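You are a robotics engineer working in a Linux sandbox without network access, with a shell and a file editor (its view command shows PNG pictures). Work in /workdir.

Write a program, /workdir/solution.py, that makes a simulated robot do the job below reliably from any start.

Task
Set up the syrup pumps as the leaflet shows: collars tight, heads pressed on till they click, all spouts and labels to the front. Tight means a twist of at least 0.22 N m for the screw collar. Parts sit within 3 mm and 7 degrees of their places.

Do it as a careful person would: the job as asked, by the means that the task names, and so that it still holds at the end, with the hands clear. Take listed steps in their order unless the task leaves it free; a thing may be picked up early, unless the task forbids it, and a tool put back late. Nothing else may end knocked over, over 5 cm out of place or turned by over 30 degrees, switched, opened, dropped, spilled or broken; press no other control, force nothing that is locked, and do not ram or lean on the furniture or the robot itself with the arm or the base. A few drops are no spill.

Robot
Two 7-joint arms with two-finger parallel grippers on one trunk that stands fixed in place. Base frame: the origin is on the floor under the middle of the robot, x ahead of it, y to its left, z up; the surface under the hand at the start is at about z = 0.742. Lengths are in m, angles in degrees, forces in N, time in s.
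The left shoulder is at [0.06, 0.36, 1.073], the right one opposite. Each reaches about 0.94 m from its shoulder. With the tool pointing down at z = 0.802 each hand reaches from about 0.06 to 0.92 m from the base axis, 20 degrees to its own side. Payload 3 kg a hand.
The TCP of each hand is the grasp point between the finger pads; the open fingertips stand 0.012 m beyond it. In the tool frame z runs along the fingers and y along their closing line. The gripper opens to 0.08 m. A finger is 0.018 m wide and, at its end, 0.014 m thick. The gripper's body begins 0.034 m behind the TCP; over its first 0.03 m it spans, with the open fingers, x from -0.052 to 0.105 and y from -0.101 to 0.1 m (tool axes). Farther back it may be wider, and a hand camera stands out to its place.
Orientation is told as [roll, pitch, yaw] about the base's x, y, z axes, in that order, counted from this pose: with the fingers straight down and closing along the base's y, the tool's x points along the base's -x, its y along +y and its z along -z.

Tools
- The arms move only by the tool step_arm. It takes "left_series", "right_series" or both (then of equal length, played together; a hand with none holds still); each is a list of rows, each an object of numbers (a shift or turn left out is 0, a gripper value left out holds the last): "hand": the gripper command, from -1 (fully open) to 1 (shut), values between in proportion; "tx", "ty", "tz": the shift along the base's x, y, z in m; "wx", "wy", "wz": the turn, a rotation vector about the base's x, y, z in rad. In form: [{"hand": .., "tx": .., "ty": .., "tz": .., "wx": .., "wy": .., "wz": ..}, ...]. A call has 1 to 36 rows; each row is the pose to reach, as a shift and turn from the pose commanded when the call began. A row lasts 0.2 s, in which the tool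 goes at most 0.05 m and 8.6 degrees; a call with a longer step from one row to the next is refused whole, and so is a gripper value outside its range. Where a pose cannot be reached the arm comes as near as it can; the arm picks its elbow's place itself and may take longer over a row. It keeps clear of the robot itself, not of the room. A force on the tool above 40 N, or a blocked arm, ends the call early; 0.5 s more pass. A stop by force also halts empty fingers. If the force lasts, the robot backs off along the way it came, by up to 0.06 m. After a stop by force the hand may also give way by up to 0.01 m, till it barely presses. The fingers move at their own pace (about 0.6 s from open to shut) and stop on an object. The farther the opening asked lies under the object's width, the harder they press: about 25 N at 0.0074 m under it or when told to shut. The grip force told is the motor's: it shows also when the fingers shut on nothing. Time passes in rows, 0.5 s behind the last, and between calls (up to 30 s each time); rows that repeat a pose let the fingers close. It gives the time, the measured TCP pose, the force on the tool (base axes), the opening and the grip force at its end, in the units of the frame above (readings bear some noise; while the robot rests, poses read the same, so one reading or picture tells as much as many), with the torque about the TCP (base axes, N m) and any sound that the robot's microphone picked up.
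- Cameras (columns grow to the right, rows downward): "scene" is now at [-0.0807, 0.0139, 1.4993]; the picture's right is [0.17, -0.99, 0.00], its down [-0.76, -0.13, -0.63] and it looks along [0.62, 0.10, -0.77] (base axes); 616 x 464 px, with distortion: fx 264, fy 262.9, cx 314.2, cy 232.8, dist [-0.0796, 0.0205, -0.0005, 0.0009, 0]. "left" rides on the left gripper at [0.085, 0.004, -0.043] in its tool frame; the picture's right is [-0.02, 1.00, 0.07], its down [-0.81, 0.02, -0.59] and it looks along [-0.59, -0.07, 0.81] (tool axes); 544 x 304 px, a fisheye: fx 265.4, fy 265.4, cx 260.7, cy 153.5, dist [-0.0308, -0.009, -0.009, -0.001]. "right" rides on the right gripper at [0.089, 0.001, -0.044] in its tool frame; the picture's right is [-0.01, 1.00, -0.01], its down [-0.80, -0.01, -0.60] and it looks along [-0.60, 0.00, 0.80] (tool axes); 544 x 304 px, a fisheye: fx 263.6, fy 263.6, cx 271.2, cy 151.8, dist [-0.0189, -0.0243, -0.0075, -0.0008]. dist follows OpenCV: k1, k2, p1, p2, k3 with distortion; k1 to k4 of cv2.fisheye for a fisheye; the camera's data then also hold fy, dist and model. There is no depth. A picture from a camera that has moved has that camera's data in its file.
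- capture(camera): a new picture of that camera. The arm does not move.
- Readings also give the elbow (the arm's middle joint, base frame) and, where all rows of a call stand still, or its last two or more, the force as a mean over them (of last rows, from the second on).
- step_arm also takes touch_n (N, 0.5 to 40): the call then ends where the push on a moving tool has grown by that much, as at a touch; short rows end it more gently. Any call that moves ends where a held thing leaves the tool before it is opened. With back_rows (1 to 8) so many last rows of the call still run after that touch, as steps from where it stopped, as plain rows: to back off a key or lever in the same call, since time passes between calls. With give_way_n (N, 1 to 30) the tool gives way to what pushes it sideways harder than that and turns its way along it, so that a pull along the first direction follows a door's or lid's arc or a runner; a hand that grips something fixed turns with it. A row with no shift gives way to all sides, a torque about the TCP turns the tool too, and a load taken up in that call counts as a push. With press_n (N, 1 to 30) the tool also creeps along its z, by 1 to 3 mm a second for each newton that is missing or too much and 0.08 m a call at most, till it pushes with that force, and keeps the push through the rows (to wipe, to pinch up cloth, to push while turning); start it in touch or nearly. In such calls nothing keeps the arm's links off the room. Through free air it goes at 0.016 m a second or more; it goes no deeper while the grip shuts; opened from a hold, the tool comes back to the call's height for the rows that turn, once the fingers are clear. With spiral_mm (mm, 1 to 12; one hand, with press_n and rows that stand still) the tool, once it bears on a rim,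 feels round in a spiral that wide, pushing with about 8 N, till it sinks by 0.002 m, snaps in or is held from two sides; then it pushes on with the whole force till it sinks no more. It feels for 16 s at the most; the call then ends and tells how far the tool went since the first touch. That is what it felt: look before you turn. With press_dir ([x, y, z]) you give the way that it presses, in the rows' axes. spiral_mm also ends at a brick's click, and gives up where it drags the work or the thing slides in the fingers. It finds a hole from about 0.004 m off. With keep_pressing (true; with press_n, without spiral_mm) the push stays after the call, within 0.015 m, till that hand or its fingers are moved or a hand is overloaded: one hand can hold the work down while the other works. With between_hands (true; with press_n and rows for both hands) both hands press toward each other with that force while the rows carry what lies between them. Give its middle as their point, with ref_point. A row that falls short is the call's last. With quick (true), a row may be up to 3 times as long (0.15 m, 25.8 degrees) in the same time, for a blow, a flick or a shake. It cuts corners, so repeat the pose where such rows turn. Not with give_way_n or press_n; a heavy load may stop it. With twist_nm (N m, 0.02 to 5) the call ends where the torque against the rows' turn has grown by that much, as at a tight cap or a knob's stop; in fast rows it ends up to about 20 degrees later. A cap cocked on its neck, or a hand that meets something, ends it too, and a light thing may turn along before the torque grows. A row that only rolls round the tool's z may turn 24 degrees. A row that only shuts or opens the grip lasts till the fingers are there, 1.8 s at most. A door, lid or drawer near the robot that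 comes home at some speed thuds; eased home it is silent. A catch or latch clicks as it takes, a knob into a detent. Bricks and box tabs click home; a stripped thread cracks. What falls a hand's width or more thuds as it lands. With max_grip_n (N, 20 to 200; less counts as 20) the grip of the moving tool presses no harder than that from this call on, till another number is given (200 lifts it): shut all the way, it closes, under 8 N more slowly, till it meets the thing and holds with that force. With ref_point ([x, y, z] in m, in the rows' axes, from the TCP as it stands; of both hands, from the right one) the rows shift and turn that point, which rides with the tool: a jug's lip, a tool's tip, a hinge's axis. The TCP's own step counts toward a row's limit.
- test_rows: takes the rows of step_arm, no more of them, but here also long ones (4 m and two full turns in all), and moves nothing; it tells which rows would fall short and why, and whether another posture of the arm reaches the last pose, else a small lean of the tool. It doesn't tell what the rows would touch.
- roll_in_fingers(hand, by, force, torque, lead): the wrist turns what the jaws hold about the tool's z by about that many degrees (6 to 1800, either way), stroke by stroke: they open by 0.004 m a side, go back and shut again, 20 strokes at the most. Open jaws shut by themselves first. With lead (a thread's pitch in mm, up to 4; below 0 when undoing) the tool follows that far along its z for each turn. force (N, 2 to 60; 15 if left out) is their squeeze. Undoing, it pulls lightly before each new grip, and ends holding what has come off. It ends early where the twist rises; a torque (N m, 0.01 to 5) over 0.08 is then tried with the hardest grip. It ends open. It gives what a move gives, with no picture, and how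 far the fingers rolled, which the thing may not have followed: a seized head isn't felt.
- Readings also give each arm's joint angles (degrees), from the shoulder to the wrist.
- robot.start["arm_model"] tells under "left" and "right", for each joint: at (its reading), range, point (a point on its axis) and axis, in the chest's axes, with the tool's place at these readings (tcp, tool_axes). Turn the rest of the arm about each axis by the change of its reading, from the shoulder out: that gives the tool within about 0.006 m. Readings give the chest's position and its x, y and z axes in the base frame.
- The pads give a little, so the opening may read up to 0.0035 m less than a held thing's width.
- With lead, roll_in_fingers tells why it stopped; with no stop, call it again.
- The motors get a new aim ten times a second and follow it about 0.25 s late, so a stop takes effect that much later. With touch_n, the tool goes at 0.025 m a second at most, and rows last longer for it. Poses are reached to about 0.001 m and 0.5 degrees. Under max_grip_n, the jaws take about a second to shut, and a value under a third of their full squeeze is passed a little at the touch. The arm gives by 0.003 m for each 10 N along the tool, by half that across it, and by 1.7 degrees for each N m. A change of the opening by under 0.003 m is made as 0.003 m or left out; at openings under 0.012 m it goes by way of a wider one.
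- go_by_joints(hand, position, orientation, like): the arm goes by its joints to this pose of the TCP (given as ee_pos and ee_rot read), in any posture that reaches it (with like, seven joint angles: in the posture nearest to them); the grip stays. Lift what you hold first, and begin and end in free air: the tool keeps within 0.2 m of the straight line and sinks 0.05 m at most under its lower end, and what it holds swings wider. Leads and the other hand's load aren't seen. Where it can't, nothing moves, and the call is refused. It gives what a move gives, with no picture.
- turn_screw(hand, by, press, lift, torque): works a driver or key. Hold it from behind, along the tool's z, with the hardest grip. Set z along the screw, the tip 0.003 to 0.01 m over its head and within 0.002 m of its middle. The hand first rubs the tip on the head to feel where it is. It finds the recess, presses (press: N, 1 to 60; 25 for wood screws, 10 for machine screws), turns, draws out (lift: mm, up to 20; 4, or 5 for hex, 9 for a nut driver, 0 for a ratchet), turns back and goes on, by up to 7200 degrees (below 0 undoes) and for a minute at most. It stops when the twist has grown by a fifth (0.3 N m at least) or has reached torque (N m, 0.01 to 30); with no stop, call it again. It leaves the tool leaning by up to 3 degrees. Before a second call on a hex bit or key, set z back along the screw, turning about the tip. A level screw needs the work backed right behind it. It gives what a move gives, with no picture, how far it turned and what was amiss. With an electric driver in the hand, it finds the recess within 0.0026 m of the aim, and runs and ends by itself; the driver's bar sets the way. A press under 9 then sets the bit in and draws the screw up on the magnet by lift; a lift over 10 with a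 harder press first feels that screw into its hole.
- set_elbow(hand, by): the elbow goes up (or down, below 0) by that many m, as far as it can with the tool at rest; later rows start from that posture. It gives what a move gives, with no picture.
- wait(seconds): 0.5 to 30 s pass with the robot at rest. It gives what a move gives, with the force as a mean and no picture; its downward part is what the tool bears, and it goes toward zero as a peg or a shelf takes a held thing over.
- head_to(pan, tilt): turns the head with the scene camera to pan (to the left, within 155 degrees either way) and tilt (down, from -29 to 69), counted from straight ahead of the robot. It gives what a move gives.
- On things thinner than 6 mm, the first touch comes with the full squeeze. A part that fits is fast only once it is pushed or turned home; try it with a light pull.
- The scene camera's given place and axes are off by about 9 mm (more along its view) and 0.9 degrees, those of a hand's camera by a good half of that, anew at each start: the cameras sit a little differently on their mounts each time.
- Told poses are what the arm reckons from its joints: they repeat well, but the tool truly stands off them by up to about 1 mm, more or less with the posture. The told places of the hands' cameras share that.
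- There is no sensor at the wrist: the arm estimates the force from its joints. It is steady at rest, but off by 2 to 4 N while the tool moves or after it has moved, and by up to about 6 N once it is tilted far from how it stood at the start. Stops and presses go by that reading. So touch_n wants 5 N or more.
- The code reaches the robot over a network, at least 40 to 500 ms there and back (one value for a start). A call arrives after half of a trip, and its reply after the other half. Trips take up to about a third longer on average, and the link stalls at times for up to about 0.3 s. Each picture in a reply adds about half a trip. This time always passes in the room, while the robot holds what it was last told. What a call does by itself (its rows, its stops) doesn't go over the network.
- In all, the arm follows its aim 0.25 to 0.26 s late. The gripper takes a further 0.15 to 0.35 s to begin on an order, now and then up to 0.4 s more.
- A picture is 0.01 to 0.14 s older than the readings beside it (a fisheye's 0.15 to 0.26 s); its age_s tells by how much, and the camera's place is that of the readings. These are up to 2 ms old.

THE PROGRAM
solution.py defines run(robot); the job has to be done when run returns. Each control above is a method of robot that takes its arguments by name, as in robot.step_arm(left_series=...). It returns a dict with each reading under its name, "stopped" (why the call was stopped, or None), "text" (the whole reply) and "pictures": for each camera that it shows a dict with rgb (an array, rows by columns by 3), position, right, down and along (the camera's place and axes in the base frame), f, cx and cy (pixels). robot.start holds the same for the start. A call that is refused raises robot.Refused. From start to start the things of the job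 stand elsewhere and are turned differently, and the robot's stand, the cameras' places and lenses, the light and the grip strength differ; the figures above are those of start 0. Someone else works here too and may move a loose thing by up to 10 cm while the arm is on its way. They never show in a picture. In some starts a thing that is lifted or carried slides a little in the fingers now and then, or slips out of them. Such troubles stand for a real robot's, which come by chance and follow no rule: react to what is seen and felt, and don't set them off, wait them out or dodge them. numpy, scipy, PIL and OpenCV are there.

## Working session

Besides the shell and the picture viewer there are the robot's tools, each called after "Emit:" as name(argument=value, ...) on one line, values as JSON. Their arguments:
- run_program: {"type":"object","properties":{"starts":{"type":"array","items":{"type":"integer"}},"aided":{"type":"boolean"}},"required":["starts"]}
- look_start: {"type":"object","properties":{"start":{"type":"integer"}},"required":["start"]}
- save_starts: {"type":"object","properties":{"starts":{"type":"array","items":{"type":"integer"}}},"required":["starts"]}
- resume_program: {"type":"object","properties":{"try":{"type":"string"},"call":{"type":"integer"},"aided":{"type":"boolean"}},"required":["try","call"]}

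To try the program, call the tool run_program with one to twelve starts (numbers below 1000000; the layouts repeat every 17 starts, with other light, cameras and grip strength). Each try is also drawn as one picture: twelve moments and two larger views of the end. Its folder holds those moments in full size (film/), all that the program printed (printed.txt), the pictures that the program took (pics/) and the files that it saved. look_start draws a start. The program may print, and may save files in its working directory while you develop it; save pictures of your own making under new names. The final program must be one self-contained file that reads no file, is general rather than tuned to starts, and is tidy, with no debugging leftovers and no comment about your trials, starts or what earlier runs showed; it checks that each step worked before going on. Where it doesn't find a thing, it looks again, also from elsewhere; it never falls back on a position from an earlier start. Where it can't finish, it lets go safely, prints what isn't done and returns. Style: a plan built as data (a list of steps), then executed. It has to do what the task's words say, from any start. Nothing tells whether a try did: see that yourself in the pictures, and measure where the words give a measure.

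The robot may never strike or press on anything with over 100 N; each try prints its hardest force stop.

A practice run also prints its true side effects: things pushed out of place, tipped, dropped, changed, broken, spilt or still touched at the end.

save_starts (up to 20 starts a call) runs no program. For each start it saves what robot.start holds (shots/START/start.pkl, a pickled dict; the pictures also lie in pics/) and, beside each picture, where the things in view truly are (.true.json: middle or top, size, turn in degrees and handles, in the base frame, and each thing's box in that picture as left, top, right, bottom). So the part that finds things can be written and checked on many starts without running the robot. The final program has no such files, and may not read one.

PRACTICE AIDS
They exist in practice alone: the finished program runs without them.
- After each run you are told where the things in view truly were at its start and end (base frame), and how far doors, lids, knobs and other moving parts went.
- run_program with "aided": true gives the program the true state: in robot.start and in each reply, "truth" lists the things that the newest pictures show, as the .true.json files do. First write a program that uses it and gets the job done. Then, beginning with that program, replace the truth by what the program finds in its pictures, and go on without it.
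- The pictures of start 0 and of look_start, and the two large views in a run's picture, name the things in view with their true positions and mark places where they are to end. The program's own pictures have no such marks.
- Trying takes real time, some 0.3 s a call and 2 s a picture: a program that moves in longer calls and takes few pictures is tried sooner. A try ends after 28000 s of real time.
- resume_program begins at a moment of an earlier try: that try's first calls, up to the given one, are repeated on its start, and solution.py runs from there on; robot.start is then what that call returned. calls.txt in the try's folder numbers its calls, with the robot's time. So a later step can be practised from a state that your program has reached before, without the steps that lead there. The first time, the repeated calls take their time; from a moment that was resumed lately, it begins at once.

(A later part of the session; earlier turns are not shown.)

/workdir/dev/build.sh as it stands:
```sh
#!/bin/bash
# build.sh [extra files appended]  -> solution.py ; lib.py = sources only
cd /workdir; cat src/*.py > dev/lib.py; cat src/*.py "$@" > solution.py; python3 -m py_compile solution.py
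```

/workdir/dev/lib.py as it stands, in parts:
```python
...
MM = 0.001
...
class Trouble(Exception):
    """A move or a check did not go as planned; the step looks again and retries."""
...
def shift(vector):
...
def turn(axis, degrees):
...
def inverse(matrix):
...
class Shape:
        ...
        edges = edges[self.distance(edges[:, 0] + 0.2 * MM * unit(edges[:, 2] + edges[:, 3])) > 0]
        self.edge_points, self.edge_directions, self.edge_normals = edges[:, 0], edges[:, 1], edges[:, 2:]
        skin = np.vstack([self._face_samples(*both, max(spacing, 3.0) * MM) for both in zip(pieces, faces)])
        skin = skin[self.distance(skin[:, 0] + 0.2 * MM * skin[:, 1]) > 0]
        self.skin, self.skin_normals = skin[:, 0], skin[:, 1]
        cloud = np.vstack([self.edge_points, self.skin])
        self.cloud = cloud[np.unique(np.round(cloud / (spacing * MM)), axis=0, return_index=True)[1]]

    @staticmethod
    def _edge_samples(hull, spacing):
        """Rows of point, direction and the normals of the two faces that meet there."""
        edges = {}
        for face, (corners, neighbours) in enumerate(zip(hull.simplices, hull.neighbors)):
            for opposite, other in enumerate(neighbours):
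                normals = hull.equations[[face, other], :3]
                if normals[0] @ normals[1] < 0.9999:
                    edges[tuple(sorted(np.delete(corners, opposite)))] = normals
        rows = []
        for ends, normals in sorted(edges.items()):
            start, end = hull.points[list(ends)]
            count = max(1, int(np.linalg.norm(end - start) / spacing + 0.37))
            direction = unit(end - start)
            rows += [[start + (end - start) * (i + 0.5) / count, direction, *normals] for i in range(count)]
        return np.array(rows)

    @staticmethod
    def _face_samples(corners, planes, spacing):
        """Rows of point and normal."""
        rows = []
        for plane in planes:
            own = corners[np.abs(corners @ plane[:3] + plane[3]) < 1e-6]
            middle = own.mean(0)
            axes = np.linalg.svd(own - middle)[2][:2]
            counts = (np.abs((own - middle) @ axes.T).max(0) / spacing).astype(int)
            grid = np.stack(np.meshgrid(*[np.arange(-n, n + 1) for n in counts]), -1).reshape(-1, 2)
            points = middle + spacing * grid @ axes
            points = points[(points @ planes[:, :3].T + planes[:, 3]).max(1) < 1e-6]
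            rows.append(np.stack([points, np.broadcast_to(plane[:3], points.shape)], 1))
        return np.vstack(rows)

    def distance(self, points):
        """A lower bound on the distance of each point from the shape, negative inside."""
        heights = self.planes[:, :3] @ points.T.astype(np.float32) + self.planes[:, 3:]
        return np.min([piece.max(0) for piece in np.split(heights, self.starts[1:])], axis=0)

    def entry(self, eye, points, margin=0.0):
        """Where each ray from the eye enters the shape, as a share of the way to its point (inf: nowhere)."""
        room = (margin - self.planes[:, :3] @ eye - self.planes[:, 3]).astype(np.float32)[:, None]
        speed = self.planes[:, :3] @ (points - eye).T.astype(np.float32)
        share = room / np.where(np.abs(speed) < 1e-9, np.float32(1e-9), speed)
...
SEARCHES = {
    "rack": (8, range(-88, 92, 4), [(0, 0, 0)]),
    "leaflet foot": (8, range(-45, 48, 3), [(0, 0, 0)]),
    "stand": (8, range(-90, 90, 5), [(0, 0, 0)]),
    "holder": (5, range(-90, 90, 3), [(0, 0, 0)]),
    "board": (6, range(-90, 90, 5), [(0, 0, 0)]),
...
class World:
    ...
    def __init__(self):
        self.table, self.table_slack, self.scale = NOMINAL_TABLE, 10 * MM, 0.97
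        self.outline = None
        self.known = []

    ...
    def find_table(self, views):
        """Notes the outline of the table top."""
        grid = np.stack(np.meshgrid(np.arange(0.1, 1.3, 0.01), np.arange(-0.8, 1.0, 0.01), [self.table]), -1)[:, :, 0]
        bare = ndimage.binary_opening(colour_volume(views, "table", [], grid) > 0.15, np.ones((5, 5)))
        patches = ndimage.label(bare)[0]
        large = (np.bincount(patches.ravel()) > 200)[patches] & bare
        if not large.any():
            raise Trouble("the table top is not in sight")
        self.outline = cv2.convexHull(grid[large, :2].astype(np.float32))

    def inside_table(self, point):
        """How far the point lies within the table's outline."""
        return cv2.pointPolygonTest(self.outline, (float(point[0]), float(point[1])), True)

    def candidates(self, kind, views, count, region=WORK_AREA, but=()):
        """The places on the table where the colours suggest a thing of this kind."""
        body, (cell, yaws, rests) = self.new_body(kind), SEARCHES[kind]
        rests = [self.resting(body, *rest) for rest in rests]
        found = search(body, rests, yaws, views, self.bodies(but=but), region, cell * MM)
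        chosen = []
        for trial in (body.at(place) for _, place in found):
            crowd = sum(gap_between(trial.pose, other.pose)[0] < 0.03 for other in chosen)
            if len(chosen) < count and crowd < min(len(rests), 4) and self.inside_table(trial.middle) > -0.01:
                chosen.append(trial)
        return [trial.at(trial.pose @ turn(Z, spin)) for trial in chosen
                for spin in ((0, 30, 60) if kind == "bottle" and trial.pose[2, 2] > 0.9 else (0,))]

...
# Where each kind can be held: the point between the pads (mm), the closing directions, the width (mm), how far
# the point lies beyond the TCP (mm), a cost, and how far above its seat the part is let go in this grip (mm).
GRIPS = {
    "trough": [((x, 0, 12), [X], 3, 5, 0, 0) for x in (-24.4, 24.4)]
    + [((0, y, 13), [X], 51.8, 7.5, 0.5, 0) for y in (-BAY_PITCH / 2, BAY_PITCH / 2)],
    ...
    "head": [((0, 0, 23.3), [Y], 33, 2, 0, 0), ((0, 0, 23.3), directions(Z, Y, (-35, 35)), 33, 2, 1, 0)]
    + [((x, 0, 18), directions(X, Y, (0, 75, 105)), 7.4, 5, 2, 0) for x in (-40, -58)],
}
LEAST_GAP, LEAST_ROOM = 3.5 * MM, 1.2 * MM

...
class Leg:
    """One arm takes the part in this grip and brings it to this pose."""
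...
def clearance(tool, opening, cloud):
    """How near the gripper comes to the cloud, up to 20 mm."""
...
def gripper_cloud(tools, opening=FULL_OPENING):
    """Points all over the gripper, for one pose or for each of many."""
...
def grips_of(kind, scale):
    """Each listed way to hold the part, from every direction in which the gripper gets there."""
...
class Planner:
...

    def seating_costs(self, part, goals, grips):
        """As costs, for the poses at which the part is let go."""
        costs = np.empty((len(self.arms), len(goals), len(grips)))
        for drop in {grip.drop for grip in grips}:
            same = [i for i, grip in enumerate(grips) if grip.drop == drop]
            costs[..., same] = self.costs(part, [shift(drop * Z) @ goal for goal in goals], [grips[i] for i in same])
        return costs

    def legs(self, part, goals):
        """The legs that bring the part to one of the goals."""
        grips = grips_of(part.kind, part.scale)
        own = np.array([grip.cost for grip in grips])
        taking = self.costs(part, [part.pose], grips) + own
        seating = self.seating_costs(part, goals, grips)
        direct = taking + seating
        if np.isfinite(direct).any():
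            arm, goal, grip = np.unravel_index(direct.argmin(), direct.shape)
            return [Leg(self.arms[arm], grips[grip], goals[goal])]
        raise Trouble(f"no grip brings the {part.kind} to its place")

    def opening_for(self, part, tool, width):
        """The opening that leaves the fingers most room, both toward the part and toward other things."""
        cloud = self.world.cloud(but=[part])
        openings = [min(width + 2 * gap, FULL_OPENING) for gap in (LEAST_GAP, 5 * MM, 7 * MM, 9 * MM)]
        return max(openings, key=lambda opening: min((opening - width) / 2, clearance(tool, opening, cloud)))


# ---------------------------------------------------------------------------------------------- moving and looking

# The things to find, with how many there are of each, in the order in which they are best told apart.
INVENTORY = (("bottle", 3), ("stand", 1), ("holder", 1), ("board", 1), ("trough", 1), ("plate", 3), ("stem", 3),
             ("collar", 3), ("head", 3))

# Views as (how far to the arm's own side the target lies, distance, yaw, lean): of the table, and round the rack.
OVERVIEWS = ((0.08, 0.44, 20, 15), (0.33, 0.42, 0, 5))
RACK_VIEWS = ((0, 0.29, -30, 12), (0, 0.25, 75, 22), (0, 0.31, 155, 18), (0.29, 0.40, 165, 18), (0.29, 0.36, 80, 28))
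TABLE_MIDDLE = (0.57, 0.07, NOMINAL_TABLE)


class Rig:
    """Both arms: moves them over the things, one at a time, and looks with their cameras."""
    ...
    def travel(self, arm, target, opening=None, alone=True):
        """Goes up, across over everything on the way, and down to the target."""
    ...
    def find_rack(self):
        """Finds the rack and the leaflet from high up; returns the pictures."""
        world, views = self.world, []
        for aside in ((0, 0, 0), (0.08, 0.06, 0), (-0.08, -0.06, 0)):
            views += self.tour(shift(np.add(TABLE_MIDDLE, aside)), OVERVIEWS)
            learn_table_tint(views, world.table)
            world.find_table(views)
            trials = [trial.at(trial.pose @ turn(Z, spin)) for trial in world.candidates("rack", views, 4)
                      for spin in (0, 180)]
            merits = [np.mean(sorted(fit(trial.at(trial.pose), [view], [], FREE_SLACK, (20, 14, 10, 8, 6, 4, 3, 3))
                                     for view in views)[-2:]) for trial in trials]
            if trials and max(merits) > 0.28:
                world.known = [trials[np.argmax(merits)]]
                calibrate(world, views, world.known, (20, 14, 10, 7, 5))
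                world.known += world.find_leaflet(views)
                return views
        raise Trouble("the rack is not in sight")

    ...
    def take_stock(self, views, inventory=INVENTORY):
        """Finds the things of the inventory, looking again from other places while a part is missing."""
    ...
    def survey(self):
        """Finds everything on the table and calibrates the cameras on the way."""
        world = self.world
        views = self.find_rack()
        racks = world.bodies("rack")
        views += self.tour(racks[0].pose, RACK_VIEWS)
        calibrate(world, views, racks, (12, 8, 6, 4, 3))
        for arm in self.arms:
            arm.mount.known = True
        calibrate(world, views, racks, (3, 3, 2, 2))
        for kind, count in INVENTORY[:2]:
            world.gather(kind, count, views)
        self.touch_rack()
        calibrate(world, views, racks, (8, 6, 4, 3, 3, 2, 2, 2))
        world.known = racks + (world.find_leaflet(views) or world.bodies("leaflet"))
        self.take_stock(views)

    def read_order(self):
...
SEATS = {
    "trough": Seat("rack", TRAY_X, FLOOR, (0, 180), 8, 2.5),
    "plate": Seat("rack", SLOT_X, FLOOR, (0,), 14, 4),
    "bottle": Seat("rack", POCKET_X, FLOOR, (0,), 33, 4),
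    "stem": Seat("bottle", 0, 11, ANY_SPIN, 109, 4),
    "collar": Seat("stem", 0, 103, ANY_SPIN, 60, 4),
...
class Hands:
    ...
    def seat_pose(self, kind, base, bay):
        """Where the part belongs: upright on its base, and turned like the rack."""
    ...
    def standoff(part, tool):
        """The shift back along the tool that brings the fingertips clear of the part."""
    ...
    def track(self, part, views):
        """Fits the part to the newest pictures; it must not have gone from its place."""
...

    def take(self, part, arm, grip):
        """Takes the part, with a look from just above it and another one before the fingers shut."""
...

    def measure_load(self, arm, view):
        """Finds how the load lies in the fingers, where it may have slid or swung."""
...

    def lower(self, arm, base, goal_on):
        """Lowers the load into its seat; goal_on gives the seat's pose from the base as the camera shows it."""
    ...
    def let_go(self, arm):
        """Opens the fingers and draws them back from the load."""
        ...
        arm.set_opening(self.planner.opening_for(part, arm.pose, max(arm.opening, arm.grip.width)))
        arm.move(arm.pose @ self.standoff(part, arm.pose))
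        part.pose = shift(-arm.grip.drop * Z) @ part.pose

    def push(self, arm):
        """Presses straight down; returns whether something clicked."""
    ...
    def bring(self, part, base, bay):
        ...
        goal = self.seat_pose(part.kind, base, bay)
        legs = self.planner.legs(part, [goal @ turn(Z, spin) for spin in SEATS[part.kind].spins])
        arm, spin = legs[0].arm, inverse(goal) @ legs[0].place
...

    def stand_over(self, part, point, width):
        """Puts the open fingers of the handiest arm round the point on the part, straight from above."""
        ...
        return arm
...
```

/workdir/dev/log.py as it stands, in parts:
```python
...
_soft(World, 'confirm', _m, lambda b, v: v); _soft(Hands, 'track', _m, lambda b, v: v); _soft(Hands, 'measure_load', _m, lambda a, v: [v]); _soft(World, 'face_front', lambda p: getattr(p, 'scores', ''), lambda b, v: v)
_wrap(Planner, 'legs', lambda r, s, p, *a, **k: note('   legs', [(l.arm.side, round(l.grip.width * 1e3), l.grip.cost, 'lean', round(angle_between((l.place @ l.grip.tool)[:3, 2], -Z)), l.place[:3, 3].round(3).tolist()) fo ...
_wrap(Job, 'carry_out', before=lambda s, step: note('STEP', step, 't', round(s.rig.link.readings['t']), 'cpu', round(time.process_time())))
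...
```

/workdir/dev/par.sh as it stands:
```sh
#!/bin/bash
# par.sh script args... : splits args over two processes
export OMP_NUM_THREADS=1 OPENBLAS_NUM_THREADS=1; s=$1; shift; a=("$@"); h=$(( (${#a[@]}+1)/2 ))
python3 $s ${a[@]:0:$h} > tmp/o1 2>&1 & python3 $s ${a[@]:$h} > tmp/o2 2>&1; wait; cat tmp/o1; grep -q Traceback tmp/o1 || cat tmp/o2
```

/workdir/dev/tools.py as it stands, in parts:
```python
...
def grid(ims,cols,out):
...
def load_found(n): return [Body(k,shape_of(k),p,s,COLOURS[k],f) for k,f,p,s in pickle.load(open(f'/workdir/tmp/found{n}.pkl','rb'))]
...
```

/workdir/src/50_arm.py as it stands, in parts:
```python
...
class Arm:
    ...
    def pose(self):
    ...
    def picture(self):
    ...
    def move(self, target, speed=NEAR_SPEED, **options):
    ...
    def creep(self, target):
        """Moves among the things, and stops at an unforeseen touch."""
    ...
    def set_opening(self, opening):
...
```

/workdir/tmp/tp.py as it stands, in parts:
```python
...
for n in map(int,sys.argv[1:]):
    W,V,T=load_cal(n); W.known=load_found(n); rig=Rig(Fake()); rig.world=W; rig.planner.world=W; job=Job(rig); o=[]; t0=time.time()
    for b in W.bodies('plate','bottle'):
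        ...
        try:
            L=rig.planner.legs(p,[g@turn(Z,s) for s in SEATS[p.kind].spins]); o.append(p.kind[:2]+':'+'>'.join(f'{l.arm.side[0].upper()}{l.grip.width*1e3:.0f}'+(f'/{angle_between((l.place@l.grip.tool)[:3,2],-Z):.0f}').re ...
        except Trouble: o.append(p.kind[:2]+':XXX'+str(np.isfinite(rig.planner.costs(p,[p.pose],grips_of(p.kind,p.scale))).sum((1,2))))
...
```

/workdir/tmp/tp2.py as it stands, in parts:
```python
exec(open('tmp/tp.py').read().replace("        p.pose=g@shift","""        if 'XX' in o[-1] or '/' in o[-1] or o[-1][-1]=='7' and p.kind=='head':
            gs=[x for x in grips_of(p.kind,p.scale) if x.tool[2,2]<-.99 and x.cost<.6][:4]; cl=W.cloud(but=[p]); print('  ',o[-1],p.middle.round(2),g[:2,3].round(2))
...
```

```bash
cd /workdir && cat > dev/ed.py <<'E'
import glob
def sub(prefix,old,new,count=1):
    p=glob.glob(f'/workdir/src/{prefix}*')[0] if prefix[0].isdigit() else '/workdir/'+prefix; s=open(p).read()
    assert old in s,(p,old[:60]); open(p,'w').write(s.replace(old,new,count))
def between(prefix,start,end,new):
    """replace from start (included) up to end (excluded; None = end of file)"""
    p=glob.glob(f'/workdir/src/{prefix}*')[0] if prefix[0].isdigit() else '/workdir/'+prefix; s=open(p).read()
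    a=s.index(start); b=len(s) if end is None else s.index(end,a+1); open(p,'w').write(s[:a]+new+s[b:])
E
cd dev && python3 - <<'E'
from ed import *
sub('55','((x, 0, 12), [X], 3, 5, 0, 0)','((x, 0, 14), [X], 3, 6.5, 0, 0)')
sub('55','7.4, 5, 2, 0)','7.4, 5, 2, np.inf)')
sub('55','is let go in this grip (mm).','is let go in this grip (mm;\n# inf: the grip is no good for seating it).')
between('55','    def seating_costs','    def opening_for','''    def seating_costs(self, part, goals, grips):
        """As costs, for the poses at which the part is let go."""
        costs = np.full((len(self.arms), len(goals), len(grips)), np.inf)
        for drop in {grip.drop for grip in grips} - {np.inf}:
            same = [i for i, grip in enumerate(grips) if grip.drop == drop]
            costs[..., same] = self.costs(part, [shift(drop * Z) @ goal for goal in goals], [grips[i] for i in same])
        return costs

    def direct(self, grips, costs, places):
        """The cheapest single leg, if there is one."""
        arm, place, grip = np.unravel_index(costs.argmin(), costs.shape)
        return [Leg(self.arms[arm], grips[grip], places[place])] if np.isfinite(costs.min()) else []

    def handed_over(self, part, grips, taking, leaving, places):
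        """The cheapest two legs with a handover in the air between them, if there are any."""
        firsts, seconds = (np.argsort(cost.min((0, 1)))[:min(60, np.isfinite(cost.min((0, 1))).sum())]
                           for cost in (taking, leaving))
        if not len(firsts) or not len(seconds):
            return []
        stops = [shift((0.5, 0, self.world.table + 0.36)) @ turn(Z, yaw) @ pose(rotation)
                 @ shift(-part.scale * part.shape.middle)
                 for rotation in Rotation.create_group("I").as_matrix() for yaw in (0, 25, 50)]
        giving = self.costs(part, stops, [grips[i] for i in firsts], aloft=True) + taking[..., firsts]
        getting = self.costs(part, stops, [grips[i] for i in seconds], aloft=True) + leaving.min(1)[:, None, seconds]
        room = np.array([[clearance(grips[j].tool, grips[j].width + 4 * LEAST_GAP,
                                    gripper_cloud(grips[i].tool, grips[i].width + 2 * LEAST_GAP))
                          for j in seconds] for i in firsts])
        totals = giving[..., None] + getting[::-1, :, None] + np.where(room > 4 * MM, -150 * room, np.inf)
        if np.isinf(totals.min()):
            return []
        giver, stop, first, second = np.unravel_index(totals.argmin(), totals.shape)
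        place = places[leaving[1 - giver, :, seconds[second]].argmin()]
        return [Leg(self.arms[giver], grips[firsts[first]], stops[stop]),
                Leg(self.arms[1 - giver], grips[seconds[second]], place)]

    def legs(self, part, goals):
        """The legs to one of the goals, or else to a place on the table where the part can be taken anew.

        Also returns whether they end at a goal."""
        grips = grips_of(part.kind, part.scale)
        own = np.array([grip.cost for grip in grips])
        taking = self.costs(part, [part.pose], grips) + own
        seating = self.seating_costs(part, goals, grips)
        if (taking + seating).min() < AWKWARD:
            return self.direct(grips, taking + seating, goals), True
        rests = self.world.free_places(part)
        resting = self.costs(part, rests, grips)
        onward = (resting + own + seating.min(1, keepdims=True)).min((0, 2), keepdims=True)
        if (taking + resting + onward).min() < (2 * taking + seating).min() - 2:
            return self.direct(grips, taking + resting + onward, rests), False
        legs = self.direct(grips, taking + seating, goals) or self.handed_over(part, grips, taking, seating + own, goals)
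        if legs:
            return legs, True
        legs = (self.handed_over(part, grips, taking, resting + own + onward, rests)
                or self.direct(grips, taking + resting, rests))
        if not legs:
            raise Trouble(f"the fingers can't get at the {part.kind}")
        return legs, False

''')
sub('55','LEAST_GAP, LEAST_ROOM = 3.5 * MM, 1.2 * MM','LEAST_GAP, LEAST_ROOM, AWKWARD = 3.5 * MM, 1.2 * MM, 6.0')
sub('40','        self.outline = None\n','        self.outline = self.bare = None\n')
sub('40','"""Notes the outline of the table top."""','"""Notes the outline of the table top, and points in the midst of its bare stretches."""')
sub('40','''.astype(np.float32))

    def inside_table''','''.astype(np.float32))
        self.bare = grid[ndimage.distance_transform_edt(large) > 3]

    def inside_table''')
sub('40','    def candidates(self','''    def free_places(self, body):
        """Poses in which the body can be put down with room round it: upright, or lying as it does."""
        cloud = self.cloud(but=[body])[::7]
        apart = np.linalg.norm(self.bare[:, None, :2] - cloud[:, :2], axis=2) - 0.06 * (cloud[:, 2] > self.table + 0.04)
        room = np.minimum(apart.min(1), [self.inside_table(point) for point in self.bare]) - body.shape.radius
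        merit = np.minimum(room, 0.04) - 0.15 * np.linalg.norm(self.bare[:, :2] - (0.52, 0), axis=1)
        spots = []
        for point in self.bare[np.argsort(-merit)]:
            if len(spots) < 5 and all(np.linalg.norm(point - spot) > 0.07 for spot in spots):
                spots.append(point)
        rests = [self.resting(body, *SEARCHES[body.kind][2][body.kind == "stem"][:2], 0)]
        if body.pose[2, 2] < 0.8:
            rests.append(self.resting(body, *Rotation.from_matrix(body.pose[:3, :3]).as_euler("xyz", degrees=True)[:2], 0))
        return [shift(spot * (1, 1, 0)) @ turn(Z, yaw) @ rest
                for spot in spots for yaw in range(0, 360, 30) for rest in rests]

    def candidates(self''')
between('70','    def take(self','    def measure_load','''    @staticmethod
    def shut(part, arm, grip):
        """Shuts the fingers on the part, which they centre and square up."""
        arm.set_opening(0)
        if not grip.width - 4.5 * MM < arm.opening < grip.width + 2.5 * MM:
            raise Trouble(f"the fingers did not close on the {part.kind}")
        slip = (inverse(part.pose @ grip.tool) @ arm.pose)[:3, 3] * (1, 0, 1)
        arm.load, arm.grip = part, replace(grip, tool=grip.tool @ shift(slip))

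    def take(self, part, arm, grip):
        """Takes the part, with a look from just above it and another one before the fingers shut."""
        back = self.standoff(part, part.pose @ grip.tool)
        opening = self.planner.opening_for(part, part.pose @ grip.tool, grip.width)
        self.rig.travel(arm, part.pose @ grip.tool @ back, opening)
        self.track(part, [arm.picture()])
        arm.move(part.pose @ grip.tool @ back)
        arm.creep(part.pose @ grip.tool)
        self.track(part, [arm.picture()])
        self.shut(part, arm, grip)

    def hand_over(self, first, second):
        """Passes the load from the arm of the first leg to that of the second."""
        giver, taker, part = first.arm, second.arm, first.arm.load
        self.rig.travel(giver, first.place @ giver.grip.tool)
        self.measure_load(giver, giver.picture())
        giver.move(first.place @ giver.grip.tool)
        tool = part.pose @ second.grip.tool
        self.rig.travel(taker, tool @ shift(-0.08 * Z), second.grip.width + 4 * LEAST_GAP, alone=False)
        taker.creep(tool)
        self.shut(part, taker, second.grip)
        self.let_go(giver)
        giver.move(giver.pose @ shift(-0.05 * Z))

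''')
sub('70','''        arm.move(arm.pose @ self.standoff(part, arm.pose))
        part.pose = shift(-arm.grip.drop * Z) @ part.pose
''','''        arm.move(arm.pose @ self.standoff(part, arm.pose))
''')
between('70','        legs = self.planner.legs','    def stand_over','''        legs, seated = self.planner.legs(part, [goal @ turn(Z, spin) for spin in SEATS[part.kind].spins])
        self.take(part, legs[0].arm, legs[0].grip)
        if len(legs) > 1:
            self.hand_over(*legs)
        arm, place = legs[-1].arm, legs[-1].place
        if seated:
            self.lower(arm, base, lambda seen: self.seat_pose(part.kind, seen, bay) @ inverse(goal) @ place)
            part.clicked = part.kind == "head" and self.push(arm)
        else:
            arm.grip = replace(arm.grip, drop=0.0)
            self.lower(arm, base, lambda _: place)
        self.let_go(arm)
        part.pose = shift(-arm.grip.drop * Z) @ part.pose

''')
sub('dev/log.py',"for l in r], 'from'","for l in r[0]], r[1], 'from'")
sub('tmp/tp.py',"L=rig.planner.legs(p,[g@turn(Z,s) for s in SEATS[p.kind].spins]); o.append(p.kind[:2]+':'+","L,ok=rig.planner.legs(p,[g@turn(Z,s) for s in SEATS[p.kind].spins]); o.append(p.kind[:2]+(':' if ok else f'~{L[-1].place[:2,3].round(2)}')+")
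sub('tmp/tp.py',"W.known=load_found(n);","W.known=load_found(n); W.find_table(V);")
sub('60',"        self.take_stock(views)\n","        world.find_table(views)\n        self.take_stock(views)\n")
E
cd ..; dev/build.sh dev/log.py; dev/par.sh tmp/tp.py 34 35 36 20 21 22 23 24 25 26 27 28 29 30 31
```

```text
0 tr:L3 pl:R51 pl:R51/15 pl:L51/15 bo:L56 bo:L56 bo:L56 st:R15 st:R15 st:R15 co:L43 co:R43 co:L43 he:L33 he:L33 he:L33/15 11
1 tr:L3 pl:L5 pl:L50 pl:R50 bo:L54 bo:L54 bo:L54 st:R14/45 st:R14/30 st:R14/30 co:L42 co:L42 co:L42 he:L32 he:L32 he~[ 0.69 -0.07]L32/15 27
2 tr:R3 pl:R5 pl:R53 pl:L53 bo:L33/15 bo:L58 bo:L58 st:R15 st:R15 st:R15/15 co:R45 co:R45 co:L45 he:L34 he:L34 he:L34 12
3 tr:R3 pl:R51 pl:R51 pl:R51 bo:L55 bo:L55 bo:L55 st:R14 st:R14 st:R14 co:R43 co:R43 co:L43 he:L32 he:L32 he:L32 10
4 tr:L3 pl:R52 pl:R52 pl:R52 bo:L57 bo:L57 bo:L57 st:R15 st:R15 st:R15 co~[0.4  0.03]R44/30 co:R44/15 co:R44 he:L33 he:L33 he:L33 15
5 tr:R3 pl:L48 pl:R48 pl:R48 bo:L52 bo:L52 bo:L52 st:R13 st:R13 st:R13 co:R40/15 co:R40 co:L40 he:L30 he:L30 he:L30/15 12
6 tr:R3 pl:R5 pl:R47 pl:R47 bo:L51 bo:L51 bo:L51 st:R13 st:R13 st:R13 co:R40/15 co:L40 co:R40 he:L30/15 he:L30 he:L30 13
7 tr:L3 pl:R47 pl:R47 pl:R47 bo:L51 bo:R51 bo:R51 st:R13 st:R13 st:R13 co:R40 co:R40 co:R40 he:L30 he:L30 he~[0.58 0.13]L30 20
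8 tr:L3 pl:R48 pl:R48 pl:R48/15 bo:L53 bo:L53 bo:L53 st:R14 st:R14 st:R14 co:R41 co:L41 co:R41 he:L31 he:L31/15 he:L31 13
9 tr:R3 pl:R50 pl:L50 pl:R50 bo:L54/15 bo:L54 bo:L54 st:R14 st:R14 st:R14 co:R42 co:L42 co:R42 he~[ 0.63 -0.36]L7/85>R32/30 he:L32 he:L32 38
10 tr:L3 pl:L48 pl:L48 pl~[ 0.64 -0.13]L48/15 bo:L52 bo:L52 bo:L52/15 st:L14 st:L14 st:L14 co:L40 co:L40 co:L40 he:L31 he:L31 he:L31 18
11 tr:L3 pl:R5 pl:L50 pl:R50 bo:L54 bo:L54 bo:L54 st:R14/15 st:R14 st:R14 co:R42/15 co:L42 co:R42 he:L32 he:L32 he:L32 11
12 tr:R3 pl:L53 pl:L53 pl:R53 bo:L33/15 bo:L33/15 bo:L57 st:L15 st:R15 st:R15 co:L44 co:L44 co:R44 he:L34 he:L34 he:L34/15 13
13 tr:L3 pl:L46/15 pl~[0.45 0.05]R46 pl:L46 bo:L29/15 bo:L50 bo:L50 st:R13 st:R13 st:R13 co:L39 co:L39 co:L39 he:L30 he:L30 he:L30 18
14 tr:R3 pl:L49/15 pl:R49 pl:L49 bo:L53 bo:L53 bo:L53 st:R14/30 st:R14/15 st:R14/15 co:L41 co:L41 co:R41 he:L31 he:L31 he~[ 0.59 -0.06]L7/7 28
```

Emit:
run_program(starts=[3,5], aided=true)

```text
start 3: the program ran to its end; ended at 632 s after 347 calls; force stops 0; side effects: none; picture: runs/014_start3/film.png
truly, at the start (base frame, m): drip trough middle [0.429, 0.115, 0.757], turned 95.0 degrees; maple plate middle [0.544, -0.378, 0.771], turned 72.0 degrees; maple bottle middle [0.551, 0.457, 0.806], turned 97.0 degrees; pump stem middle [0.71, -0.208, 0.83], turned 163.0 degrees; berry plate middle [0.592, -0.23, 0.771], turned 72.0 degrees; berry bottle middle [0.59, 0.226, 0.806], turned 6.0 degrees; pump stem middle [0.715, -0.266, 0.83], turned -77.0 degrees; honey plate middle [0.568, -0.304, 0.771], turned 72.0 degrees; honey bottle middle [0.474, 0.365, 0.806], turned 168.0 degrees; pump stem middle [0.72, -0.323, 0.83], turned 45.0 degrees; screw collar middle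 [0.455, -0.092, 0.758], turned -71.0 degrees; pump head middle [0.664, 0.335, 0.773], turned -102.0 degrees; screw collar middle [0.452, -0.219, 0.758], turned -62.0 degrees; pump head middle [0.676, 0.28, 0.773], turned -111.0 degrees; screw collar middle [0.45, -0.402, 0.758], turned 106.0 degrees; pump head middle [0.725, 0.155, 0.76], turned 24.0 degrees
truly, at the end (base frame, m): drip trough middle [0.556, 0.0, 0.763], turned 91.0 degrees; maple plate middle [0.595, 0.084, 0.772], turned -89.0 degrees; maple bottle middle [0.645, 0.085, 0.812], turned -88.0 degrees; pump stem middle [0.71, -0.208, 0.83], turned 163.0 degrees; berry plate middle [0.597, 0.001, 0.772], turned -89.0 degrees; berry bottle middle [0.647, 0.002, 0.812], turned -89.0 degrees; pump stem middle [0.715, -0.266, 0.83], turned -77.0 degrees; honey plate middle [0.599, -0.081, 0.772], turned -89.0 degrees; honey bottle middle [0.474, 0.365, 0.806], turned 168.0 degrees; pump stem middle [0.72, -0.323, 0.83], turned 45.0 degrees; screw collar middle [0.455, -0.092, 0.758], turned -71.0 degrees; pump head middle [0.664, 0.335, 0.773], turned -102.0 degrees; screw collar middle [0.452, -0.219, 0.758], turned -62.0 degrees; pump head middle [0.676, 0.28, 0.773], turned -111.0 degrees; screw collar middle [0.45, -0.402, 0.758], turned 106.0 degrees; pump head middle [0.725, 0.155, 0.76], turned 24.0 degrees
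seat the berry bottle (bay 2): the bottle does not go into its seat
"the {self.side} arm did not arrive: {reply['stopped'] or 'it fell short'}")
<run_path>.Trouble: the left arm did not arrive: it fell short

start 5: the program ran to its end; ended at 457 s after 207 calls; force stops 0; side effects: none; picture: runs/014_start5/film.png
truly, at the start (base frame, m): drip trough middle [0.446, 0.147, 0.754], turned 97.0 degrees; maple plate middle [0.541, -0.205, 0.767], turned 56.0 degrees; maple bottle middle [0.445, 0.33, 0.8], turned -117.0 degrees; pump stem middle [0.716, -0.121, 0.823], turned 133.0 degrees; berry plate middle [0.459, -0.325, 0.767], turned 56.0 degrees; berry bottle middle [0.732, 0.183, 0.8], turned 90.0 degrees; pump stem middle [0.695, -0.171, 0.823], turned -164.0 degrees; honey plate middle [0.5, -0.265, 0.767], turned 56.0 degrees; honey bottle middle [0.608, 0.557, 0.8], turned -105.0 degrees; pump stem middle [0.675, -0.221, 0.823], turned -169.0 degrees; screw collar middle [0.44, -0.074, 0.755], turned 7.0 degrees; pump head middle [0.559, 0.35, 0.77], turned -89.0 degrees; screw collar middle [0.391, -0.252, 0.755], turned 73.0 degrees; pump head middle [0.586, 0.303, 0.77], turned -84.0 degrees; screw collar middle [0.357, -0.324, 0.755], turned 114.0 degrees; pump head middle [0.62, 0.22, 0.758], turned 122.0 degrees
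truly, at the end (base frame, m): drip trough middle [0.549, 0.054, 0.769], turned 82.0 degrees; maple plate middle [0.541, -0.205, 0.767], turned 56.0 degrees; maple bottle middle [0.445, 0.33, 0.8], turned -117.0 degrees; pump stem middle [0.716, -0.121, 0.823], turned 133.0 degrees; berry plate middle [0.459, -0.325, 0.767], turned 56.0 degrees; berry bottle middle [0.732, 0.183, 0.8], turned 90.0 degrees; pump stem middle [0.695, -0.171, 0.823], turned -164.0 degrees; honey plate middle [0.5, -0.265, 0.767], turned 56.0 degrees; honey bottle middle [0.608, 0.557, 0.8], turned -105.0 degrees; pump stem middle [0.675, -0.221, 0.823], turned -169.0 degrees; screw collar middle [0.44, -0.074, 0.755], turned 7.0 degrees; pump head middle [0.559, 0.35, 0.77], turned -89.0 degrees; screw collar middle [0.391, -0.252, 0.755], turned 73.0 degrees; pump head middle [0.586, 0.303, 0.77], turned -84.0 degrees; screw collar middle [0.357, -0.324, 0.755], turned 114.0 degrees; pump head middle [0.62, 0.22, 0.758], turned 122.0 degrees
seat the trough (bay 2): the trough does not go into its seat
seat the trough (bay 2): the trough is no longer where it was
seat the trough (bay 2): the trough is no longer where it was
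seat the trough (bay 2): the trough is no longer where it was
seat the trough (bay 2): the trough is no longer where it was
seat the trough (bay 2): the trough is no longer where it was
seat the trough (bay 2): the trough is no longer where it was
Not done: seat the trough (bay 2); seat the maple plate (bay 1); seat the berry plate (bay 2); seat the honey plate (bay 3); seat the maple bottle (ba
```

```bash
cd /workdir && cut -c1-170 runs/014_start3/log.txt | head -90; tail -12 runs/014_start3/log.txt | cut -c1-170; echo; cut -c1-170 runs/014_start5/log.txt | head -36
```

```text
[32]     step_arm left [ 0.5562 -0.0389  0.766 ] F [-1.2, 0.8, 0.3] stopped in row 7 (left hand): the force on the tool changed by as much as was asked; the commanded pos
[33] table 0.749 [0.747] scale 0.981
[33]     rack [0.605 0.002 0.767] 
[33]     leaflet [0.919 0.262 0.871] 
[33]    honey bottle [0.474 0.364 0.808] err 0.4 -0.5 1.6 yaw 89 tilt 0/0
[33]    berry bottle [0.589 0.226 0.807] err -0.8 0.1 1.4 yaw -91 tilt 1/0
[33]    maple bottle [0.551 0.457 0.808] err -0.1 -0.0 1.6 yaw 90 tilt 0/0
[33]     stand [ 0.714 -0.265  0.805] 
[33]     holder [ 0.567 -0.303  0.757] 
[33]     board [0.704 0.297 0.754] 
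[33]     trough [0.429 0.115 0.758] err -0.2 -0.1 0.8 yaw 0 tilt 0/0
[33]    maple plate [ 0.543 -0.376  0.772] err -0.8 1.7 1.1 yaw 180 tilt 0/0
[33]    honey plate [ 0.567 -0.303  0.772] err -0.7 0.9 1.1 yaw -179 tilt 0/0
[33]    berry plate [ 0.592 -0.23   0.772] err 0.2 -0.1 1.1 yaw -179 tilt 0/0
[33]     stem [ 0.719 -0.322  0.831] err -0.8 0.7 1.2 yaw 0 tilt 0/0
[33]     stem [ 0.715 -0.265  0.831] err -0.4 1.0 1.2 yaw 0 tilt 0/0
[33]     stem [ 0.71  -0.207  0.831] err -0.0 0.5 1.2 yaw 0 tilt 0/0
[33]     collar [ 0.455 -0.092  0.759] err 0.3 0.3 1.1 yaw 0 tilt 0/0
[33]     collar [ 0.45  -0.4    0.759] err -0.1 1.6 1.1 yaw -0 tilt 0/0
[33]     collar [ 0.452 -0.219  0.759] err -0.4 0.5 1.1 yaw -0 tilt 0/0
[33]     head [0.724 0.154 0.762] err -1.3 -0.6 1.9 yaw -1 tilt 0/0
[33]     head [0.675 0.279 0.773] err -0.5 -0.6 0.4 yaw -0 tilt 2/0
[33]     head [0.664 0.334 0.773] err -0.2 -0.6 -0.5 yaw 0 tilt 1/0
[36] STEP seat the trough (bay 2) t 117 cpu 51
[40]    confirm True 0.45 0.57 moved 1.3 2.9 err -0.1 0.4 1.9 yaw 0 tilt 3/0
[40]    legs [('right', 3, 0, 'lean', 0, [0.555, 0.001, 0.754])] True from [0.429 0.115 0.759]
[44]    track  0.41 moved 0.6 1.3 err 0.4 0.8 1.9 yaw -1 tilt 3/0
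[47]    track  0.41 moved 0.7 1.4 err 0.0 0.2 1.9 yaw 0 tilt 3/0
[52]    measure_load  0.46 moved 0.4 0.8 err -0.1 0.5 1.6 yaw 1 tilt 1/0
[54]     step_arm right [0.5317 0.0004 0.7752] F [0.8, -0.4, 3.2] stopped in row 8 (right hand): the force on the tool changed by as much as was asked; the commanded pose
[61]    confirm True 0.36 0.36 moved 0.9 0.0 err 0.3 -0.9 1.6 yaw 0 tilt 0/0
[61] STEP seat the maple plate (bay 1) t 175 cpu 53
[67]    confirm True 0.38 0.4 moved 1.7 0.2 err -0.6 0.0 1.1 yaw 180 tilt 0/0
[67]    face_front False [0.5 0.5] moved 0.0 0.0 err -0.6 0.0 1.1 yaw 180 tilt 0/0
[69]    face_front True [0.06 0.5 ] moved 0.0 180.0 err -0.6 0.0 1.1 yaw -0 tilt 0/0
[69]    legs [('right', 51, 0, 'lean', 0, [0.594, 0.084, 0.754])] True from [ 0.543 -0.378  0.772]
[72]    track  0.57 moved 3.7 0.0 err 3.1 -0.6 1.1 yaw -0 tilt 0/0
[75]    track  0.8 moved 2.0 6.7 err 1.2 -0.3 1.1 yaw -7 tilt 0/0
[80]    measure_load  0.77 moved 1.1 0.5 err -1.0 0.2 2.1 yaw 1 tilt 0/1
[82]     step_arm right [0.5929 0.084  0.7957] F [-0.6, 2.0, 1.6] stopped in row 6 (right hand): the force on the tool changed by as much as was asked; the commanded pose
[84]    measure_load  0.76 moved 0.5 0.5 err -0.5 -0.2 1.9 yaw 0 tilt 0/0
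[86]     step_arm right [0.5927 0.0844 0.7956] F [-0.2, 1.7, 1.5] stopped in row 4 (right hand): the force on the tool changed by as much as was asked; the commanded pose
[88]    measure_load  0.79 moved 0.4 1.8 err 0.0 0.1 2.0 yaw -1 tilt 1/1
[90]     step_arm right [0.5941 0.0831 0.7959] F [0.5, -0.2, 1.4] stopped in row 4 (right hand): the force on the tool changed by as much as was asked; the commanded pose
[92]    measure_load  0.85 moved 0.5 1.0 err -0.4 0.1 2.0 yaw -0 tilt 1/1
[94]     step_arm right [0.594  0.0851 0.796 ] F [0.3, -0.6, 0.3] stopped in row 4 (right hand): the force on the tool changed by as much as was asked; the commanded pose
[96]    measure_load  0.84 moved 0.2 0.7 err -0.7 -0.2 2.2 yaw -0 tilt 1/1
[98]     step_arm right [0.5924 0.085  0.7953] F [1.7, -0.2, 1.2] stopped in row 5 (right hand): the force on the tool changed by as much as was asked; the commanded pose
[100]    measure_load  0.84 moved 1.4 2.0 err -0.3 0.1 0.8 yaw -1 tilt 2/1
[102]     step_arm right [0.5913 0.0833 0.7954] F [0.8, 1.3, 1.3] stopped in row 5 (right hand): the force on the tool changed by as much as was asked; the commanded pose
[104]    measure_load  0.77 moved 1.0 0.7 err -0.3 -0.5 1.8 yaw -0 tilt 1/3
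[106]     step_arm right [0.5918 0.0822 0.7954] F [0.0, 1.7, 0.7] stopped in row 3 (right hand): the force on the tool changed by as much as was asked; the commanded pose
[108]    measure_load  0.86 moved 0.4 1.0 err 0.0 -0.2 1.5 yaw 0 tilt 1/2
[110]     step_arm right [0.5931 0.0827 0.7958] F [0.8, 0.5, 0.3] stopped in row 3 (right hand): the force on the tool changed by as much as was asked; the commanded pose
[112]    measure_load  0.86 moved 0.1 0.4 err -0.9 -0.2 1.4 yaw 1 tilt 0/2
[114]     step_arm right [0.595  0.0844 0.7958] F [0.2, 1.1, 0.2] stopped in row 4 (right hand): the force on the tool changed by as much as was asked; the commanded pose
[116]    measure_load  0.82 moved 0.1 0.4 err -0.4 0.1 1.6 yaw 0 tilt 0/2
[118]     step_arm right [0.5944 0.0851 0.7958] F [1.9, 1.2, 1.4] stopped in row 4 (right hand): the force on the tool changed by as much as was asked; the commanded pose
[120]    measure_load  0.79 moved 0.2 0.4 err -0.3 0.1 2.1 yaw -0 tilt 0/2
[122]     step_arm right [0.5934 0.0867 0.7958] F [1.1, 1.1, 0.9] stopped in row 4 (right hand): the force on the tool changed by as much as was asked; the commanded pose
[124]    measure_load  0.81 moved 0.3 0.2 err -0.4 -0.0 2.3 yaw 0 tilt 0/2
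[126]     step_arm right [0.5918 0.0862 0.7957] F [0.3, 0.4, -0.8] stopped in row 4 (right hand): the force on the tool changed by as much as was asked; the commanded pos
[128]    measure_load  0.85 moved 0.1 0.3 err 0.0 0.1 2.3 yaw 0 tilt 0/2
[130]     step_arm right [0.5897 0.0857 0.7956] F [1.4, 0.6, 0.4] stopped in row 4 (right hand): the force on the tool changed by as much as was asked; the commanded pose
[132]    measure_load  0.86 moved 0.4 1.1 err 0.2 0.4 1.6 yaw 0 tilt 1/2
[134]     step_arm right [0.5901 0.0838 0.7832] F [1.3, 0.9, -0.7] stopped in row 8 (right hand): the force on the tool changed by as much as was asked; the commanded pos
[141]    confirm True 0.41 0.46 moved 0.6 1.1 err -1.0 -0.5 1.7 yaw 1 tilt 0/0
[141]    face_front False [0.5 0.5] moved 0.0 0.0 err -1.0 -0.5 1.7 yaw 1 tilt 0/0
[143]    face_front True [0.5  0.95] moved 0.0 0.0 err -1.0 -0.5 1.7 yaw 1 tilt 0/0
[143] STEP seat the berry plate (bay 2) t 303 cpu 57
[147]    confirm True 0.41 0.45 moved 1.9 2.9 err -1.2 -1.3 1.1 yaw 178 tilt 0/0
[147]    face_front False [0.5 0.5] moved 0.0 0.0 err -1.2 -1.3 1.1 yaw 178 tilt 0/0
[149]    face_front True [0.14 0.5 ] moved 0.0 180.0 err -1.2 -1.3 1.1 yaw -2 tilt 0/0
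[149]    legs [('right', 51, 0, 'lean', 0, [0.596, 0.001, 0.754])] True from [ 0.591 -0.231  0.772]
[152]    track  0.86 moved 1.7 1.6 err -0.2 0.1 1.1 yaw -1 tilt 0/0
[155]    track  0.63 moved 0.9 2.0 err 0.4 -0.5 1.1 yaw 1 tilt 0/0
[160]    measure_load  0.77 moved 0.7 1.2 err 0.2 -0.1 1.5 yaw 0 tilt 1/0
[162]     step_arm right [0.5967 0.0011 0.7835] F [-0.3, 1.7, -0.2] stopped in row 10 (right hand): the force on the tool changed by as much as was asked; the commanded p
[169]    confirm True 0.38 0.5 moved 1.9 4.0 err 0.5 0.2 1.9 yaw 1 tilt 4/0
[169]    face_front False [0.5 0.5] moved 0.0 0.0 err 0.5 0.2 1.9 yaw 1 tilt 4/0
[171]    face_front True [0.5  0.94] moved 0.0 0.0 err 0.5 0.2 1.9 yaw 1 tilt 4/0
[171] STEP seat the honey plate (bay 3) t 369 cpu 60
[175]    confirm True 0.64 0.65 moved 0.6 1.3 err -0.4 0.4 1.1 yaw 180 tilt 0/0
[175]    face_front True [0.15 0.5 ] moved 0.0 180.0 err -0.4 0.4 1.1 yaw -0 tilt 0/0
[175]    legs [('right', 51, 0, 'lean', 0, [0.598, -0.081, 0.754])] True from [ 0.568 -0.304  0.772]
[178]    track  0.55 moved 2.7 6.3 err 1.9 -1.0 1.1 yaw -7 tilt 0/0
[181]    track  0.91 moved 1.9 3.3 err 0.1 -0.3 1.1 yaw -3 tilt 0/0
[186]    measure_load  0.81 moved 0.7 5.2 err 0.4 0.4 1.3 yaw -1 tilt 1/0
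[188]     step_arm right [ 0.5971 -0.0805  0.7943] F [-1.0, 1.0, -1.3] stopped in row 8 (right hand): the force on the tool changed by as much as was asked; the commanded
[190]    measure_load  0.78 moved 0.3 1.5 err -0.1 0.5 1.0 yaw 1 tilt 1/1
    ~~~~~~~~~~~~~~~~~^^^^^
  File "solution.py", line 1593, in let_go
    arm.move(arm.pose @ self.standoff(part, arm.pose))
    ~~~~~~~~^^^^^^^^^^^^^^^^^^^^^^^^^^^^^^^^^^^^^^^^^^
  File "solution.py", line 1073, in move
    self.drive(self.route(target, speed), **options)
    ~~~~~~~~~~^^^^^^^^^^^^^^^^^^^^^^^^^^^^^^^^^^^^^^
  File "solution.py", line 1068, in drive
    raise Trouble(f"the {self.side} arm did not arrive: {reply['stopped'] or 'it fell short'}")
<run_path>.Trouble: the left arm did not arrive: it fell short

[347] END cpu 70

[32]     step_arm left [0.526  0.0242 0.7631] F [-0.3, 0.7, 1.3] stopped in row 7 (left hand): the force on the tool changed by as much as was asked; the commanded pose n
[33] table 0.7464 [0.745] scale 0.918
[33]     rack [0.577 0.054 0.764] 
[33]     leaflet [0.928 0.274 0.863] 
[33]    berry bottle [0.731 0.183 0.801] err -0.9 -0.5 1.3 yaw 91 tilt 0/0
[33]    honey bottle [0.609 0.556 0.801] err 0.5 -1.0 1.3 yaw -91 tilt 0/0
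[33]    maple bottle [0.446 0.33  0.801] err 0.9 0.0 1.3 yaw -90 tilt 0/0
[33]     stand [ 0.695 -0.17   0.799] 
[33]     holder [ 0.5   -0.264  0.754] 
[33]     board [0.602 0.299 0.757] 
[33]     trough [0.446 0.146 0.755] err 0.3 -0.8 0.7 yaw -0 tilt 0/0
[33]    maple plate [ 0.541 -0.205  0.768] err 0.3 0.2 1.1 yaw 179 tilt 0/0
[33]    berry plate [ 0.46  -0.324  0.767] err 0.6 1.5 0.2 yaw -180 tilt 3/0
[33]    honey plate [ 0.501 -0.267  0.765] err 0.9 -2.5 -2.0 yaw 178 tilt 4/0
[33]     stem [ 0.695 -0.17   0.823] err -0.4 1.3 0.4 yaw -0 tilt 0/0
[33]     stem [ 0.674 -0.22   0.823] err -0.6 0.9 0.4 yaw -0 tilt 0/0
[33]     stem [ 0.715 -0.12   0.823] err -1.0 0.9 0.4 yaw 0 tilt 0/0
[33]     collar [ 0.358 -0.322  0.756] err 1.5 1.7 0.9 yaw -0 tilt 0/0
[33]     collar [ 0.441 -0.073  0.756] err 0.6 1.2 0.9 yaw -0 tilt 0/0
[33]     collar [ 0.392 -0.251  0.756] err 1.1 1.3 0.9 yaw 0 tilt 0/0
[33]     head [0.586 0.303 0.77 ] err 0.0 -0.2 -0.5 yaw -0 tilt 0/0
[33]     head [0.56 0.35 0.77] err 0.9 -0.3 -0.5 yaw 0 tilt 0/0
[33]     head [0.62  0.22  0.758] err -0.3 -0.4 0.5 yaw -1 tilt 0/1
[36] STEP seat the trough (bay 2) t 129 cpu 59
[40]    confirm True 0.43 0.55 moved 1.3 1.8 err 0.2 -0.3 1.8 yaw -0 tilt 2/0
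[40]    legs [('right', 3, 0, 'lean', 0, [0.531, 0.061, 0.751])] True from [0.446 0.147 0.756]
[44]    track  0.65 moved 0.5 0.2 err 0.6 0.1 1.8 yaw -1 tilt 2/0
[47]    track  0.49 moved 0.7 0.1 err 0.5 -0.6 1.8 yaw -1 tilt 2/0
[52]    measure_load  0.76 moved 1.4 2.6 err -0.9 0.8 1.6 yaw -1 tilt 3/0
[54]     step_arm right [0.5087 0.0635 0.7716] F [3.4, -0.7, -1.1] stopped in row 8 (right hand): the force on the tool changed by as much as was asked; the commanded pos
[56]    measure_load  0.63 moved 2.3 1.5 err -2.6 1.2 3.5 yaw -1 tilt 1/2
[58]     step_arm right [0.5087 0.0628 0.7719] F [1.6, 1.3, 1.2] stopped in row 4 (right hand): the force on the tool changed by as much as was asked; the commanded pose 
[60]    measure_load  0.61 moved 1.6 0.8 err -2.9 2.3 4.6 yaw -1 tilt 1/4
[62]     step_arm right [0.5119 0.0622 0.772 ] F [2.0, 1.4, 1.2] stopped in row 4 (right hand): the force on the tool changed by as much as was asked; the commanded pose 
[64]    measure_load  0.56 moved 0.6 2.8 err -3.8 2.2 4.6 yaw -2 tilt 2/5
[66]     step_arm right [0.5104 0.0618 0.7727] F [2.5, -0.1, 1.0] stopped in row 3 (right hand): the force on the tool changed by as much as was asked; the commanded pose
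```

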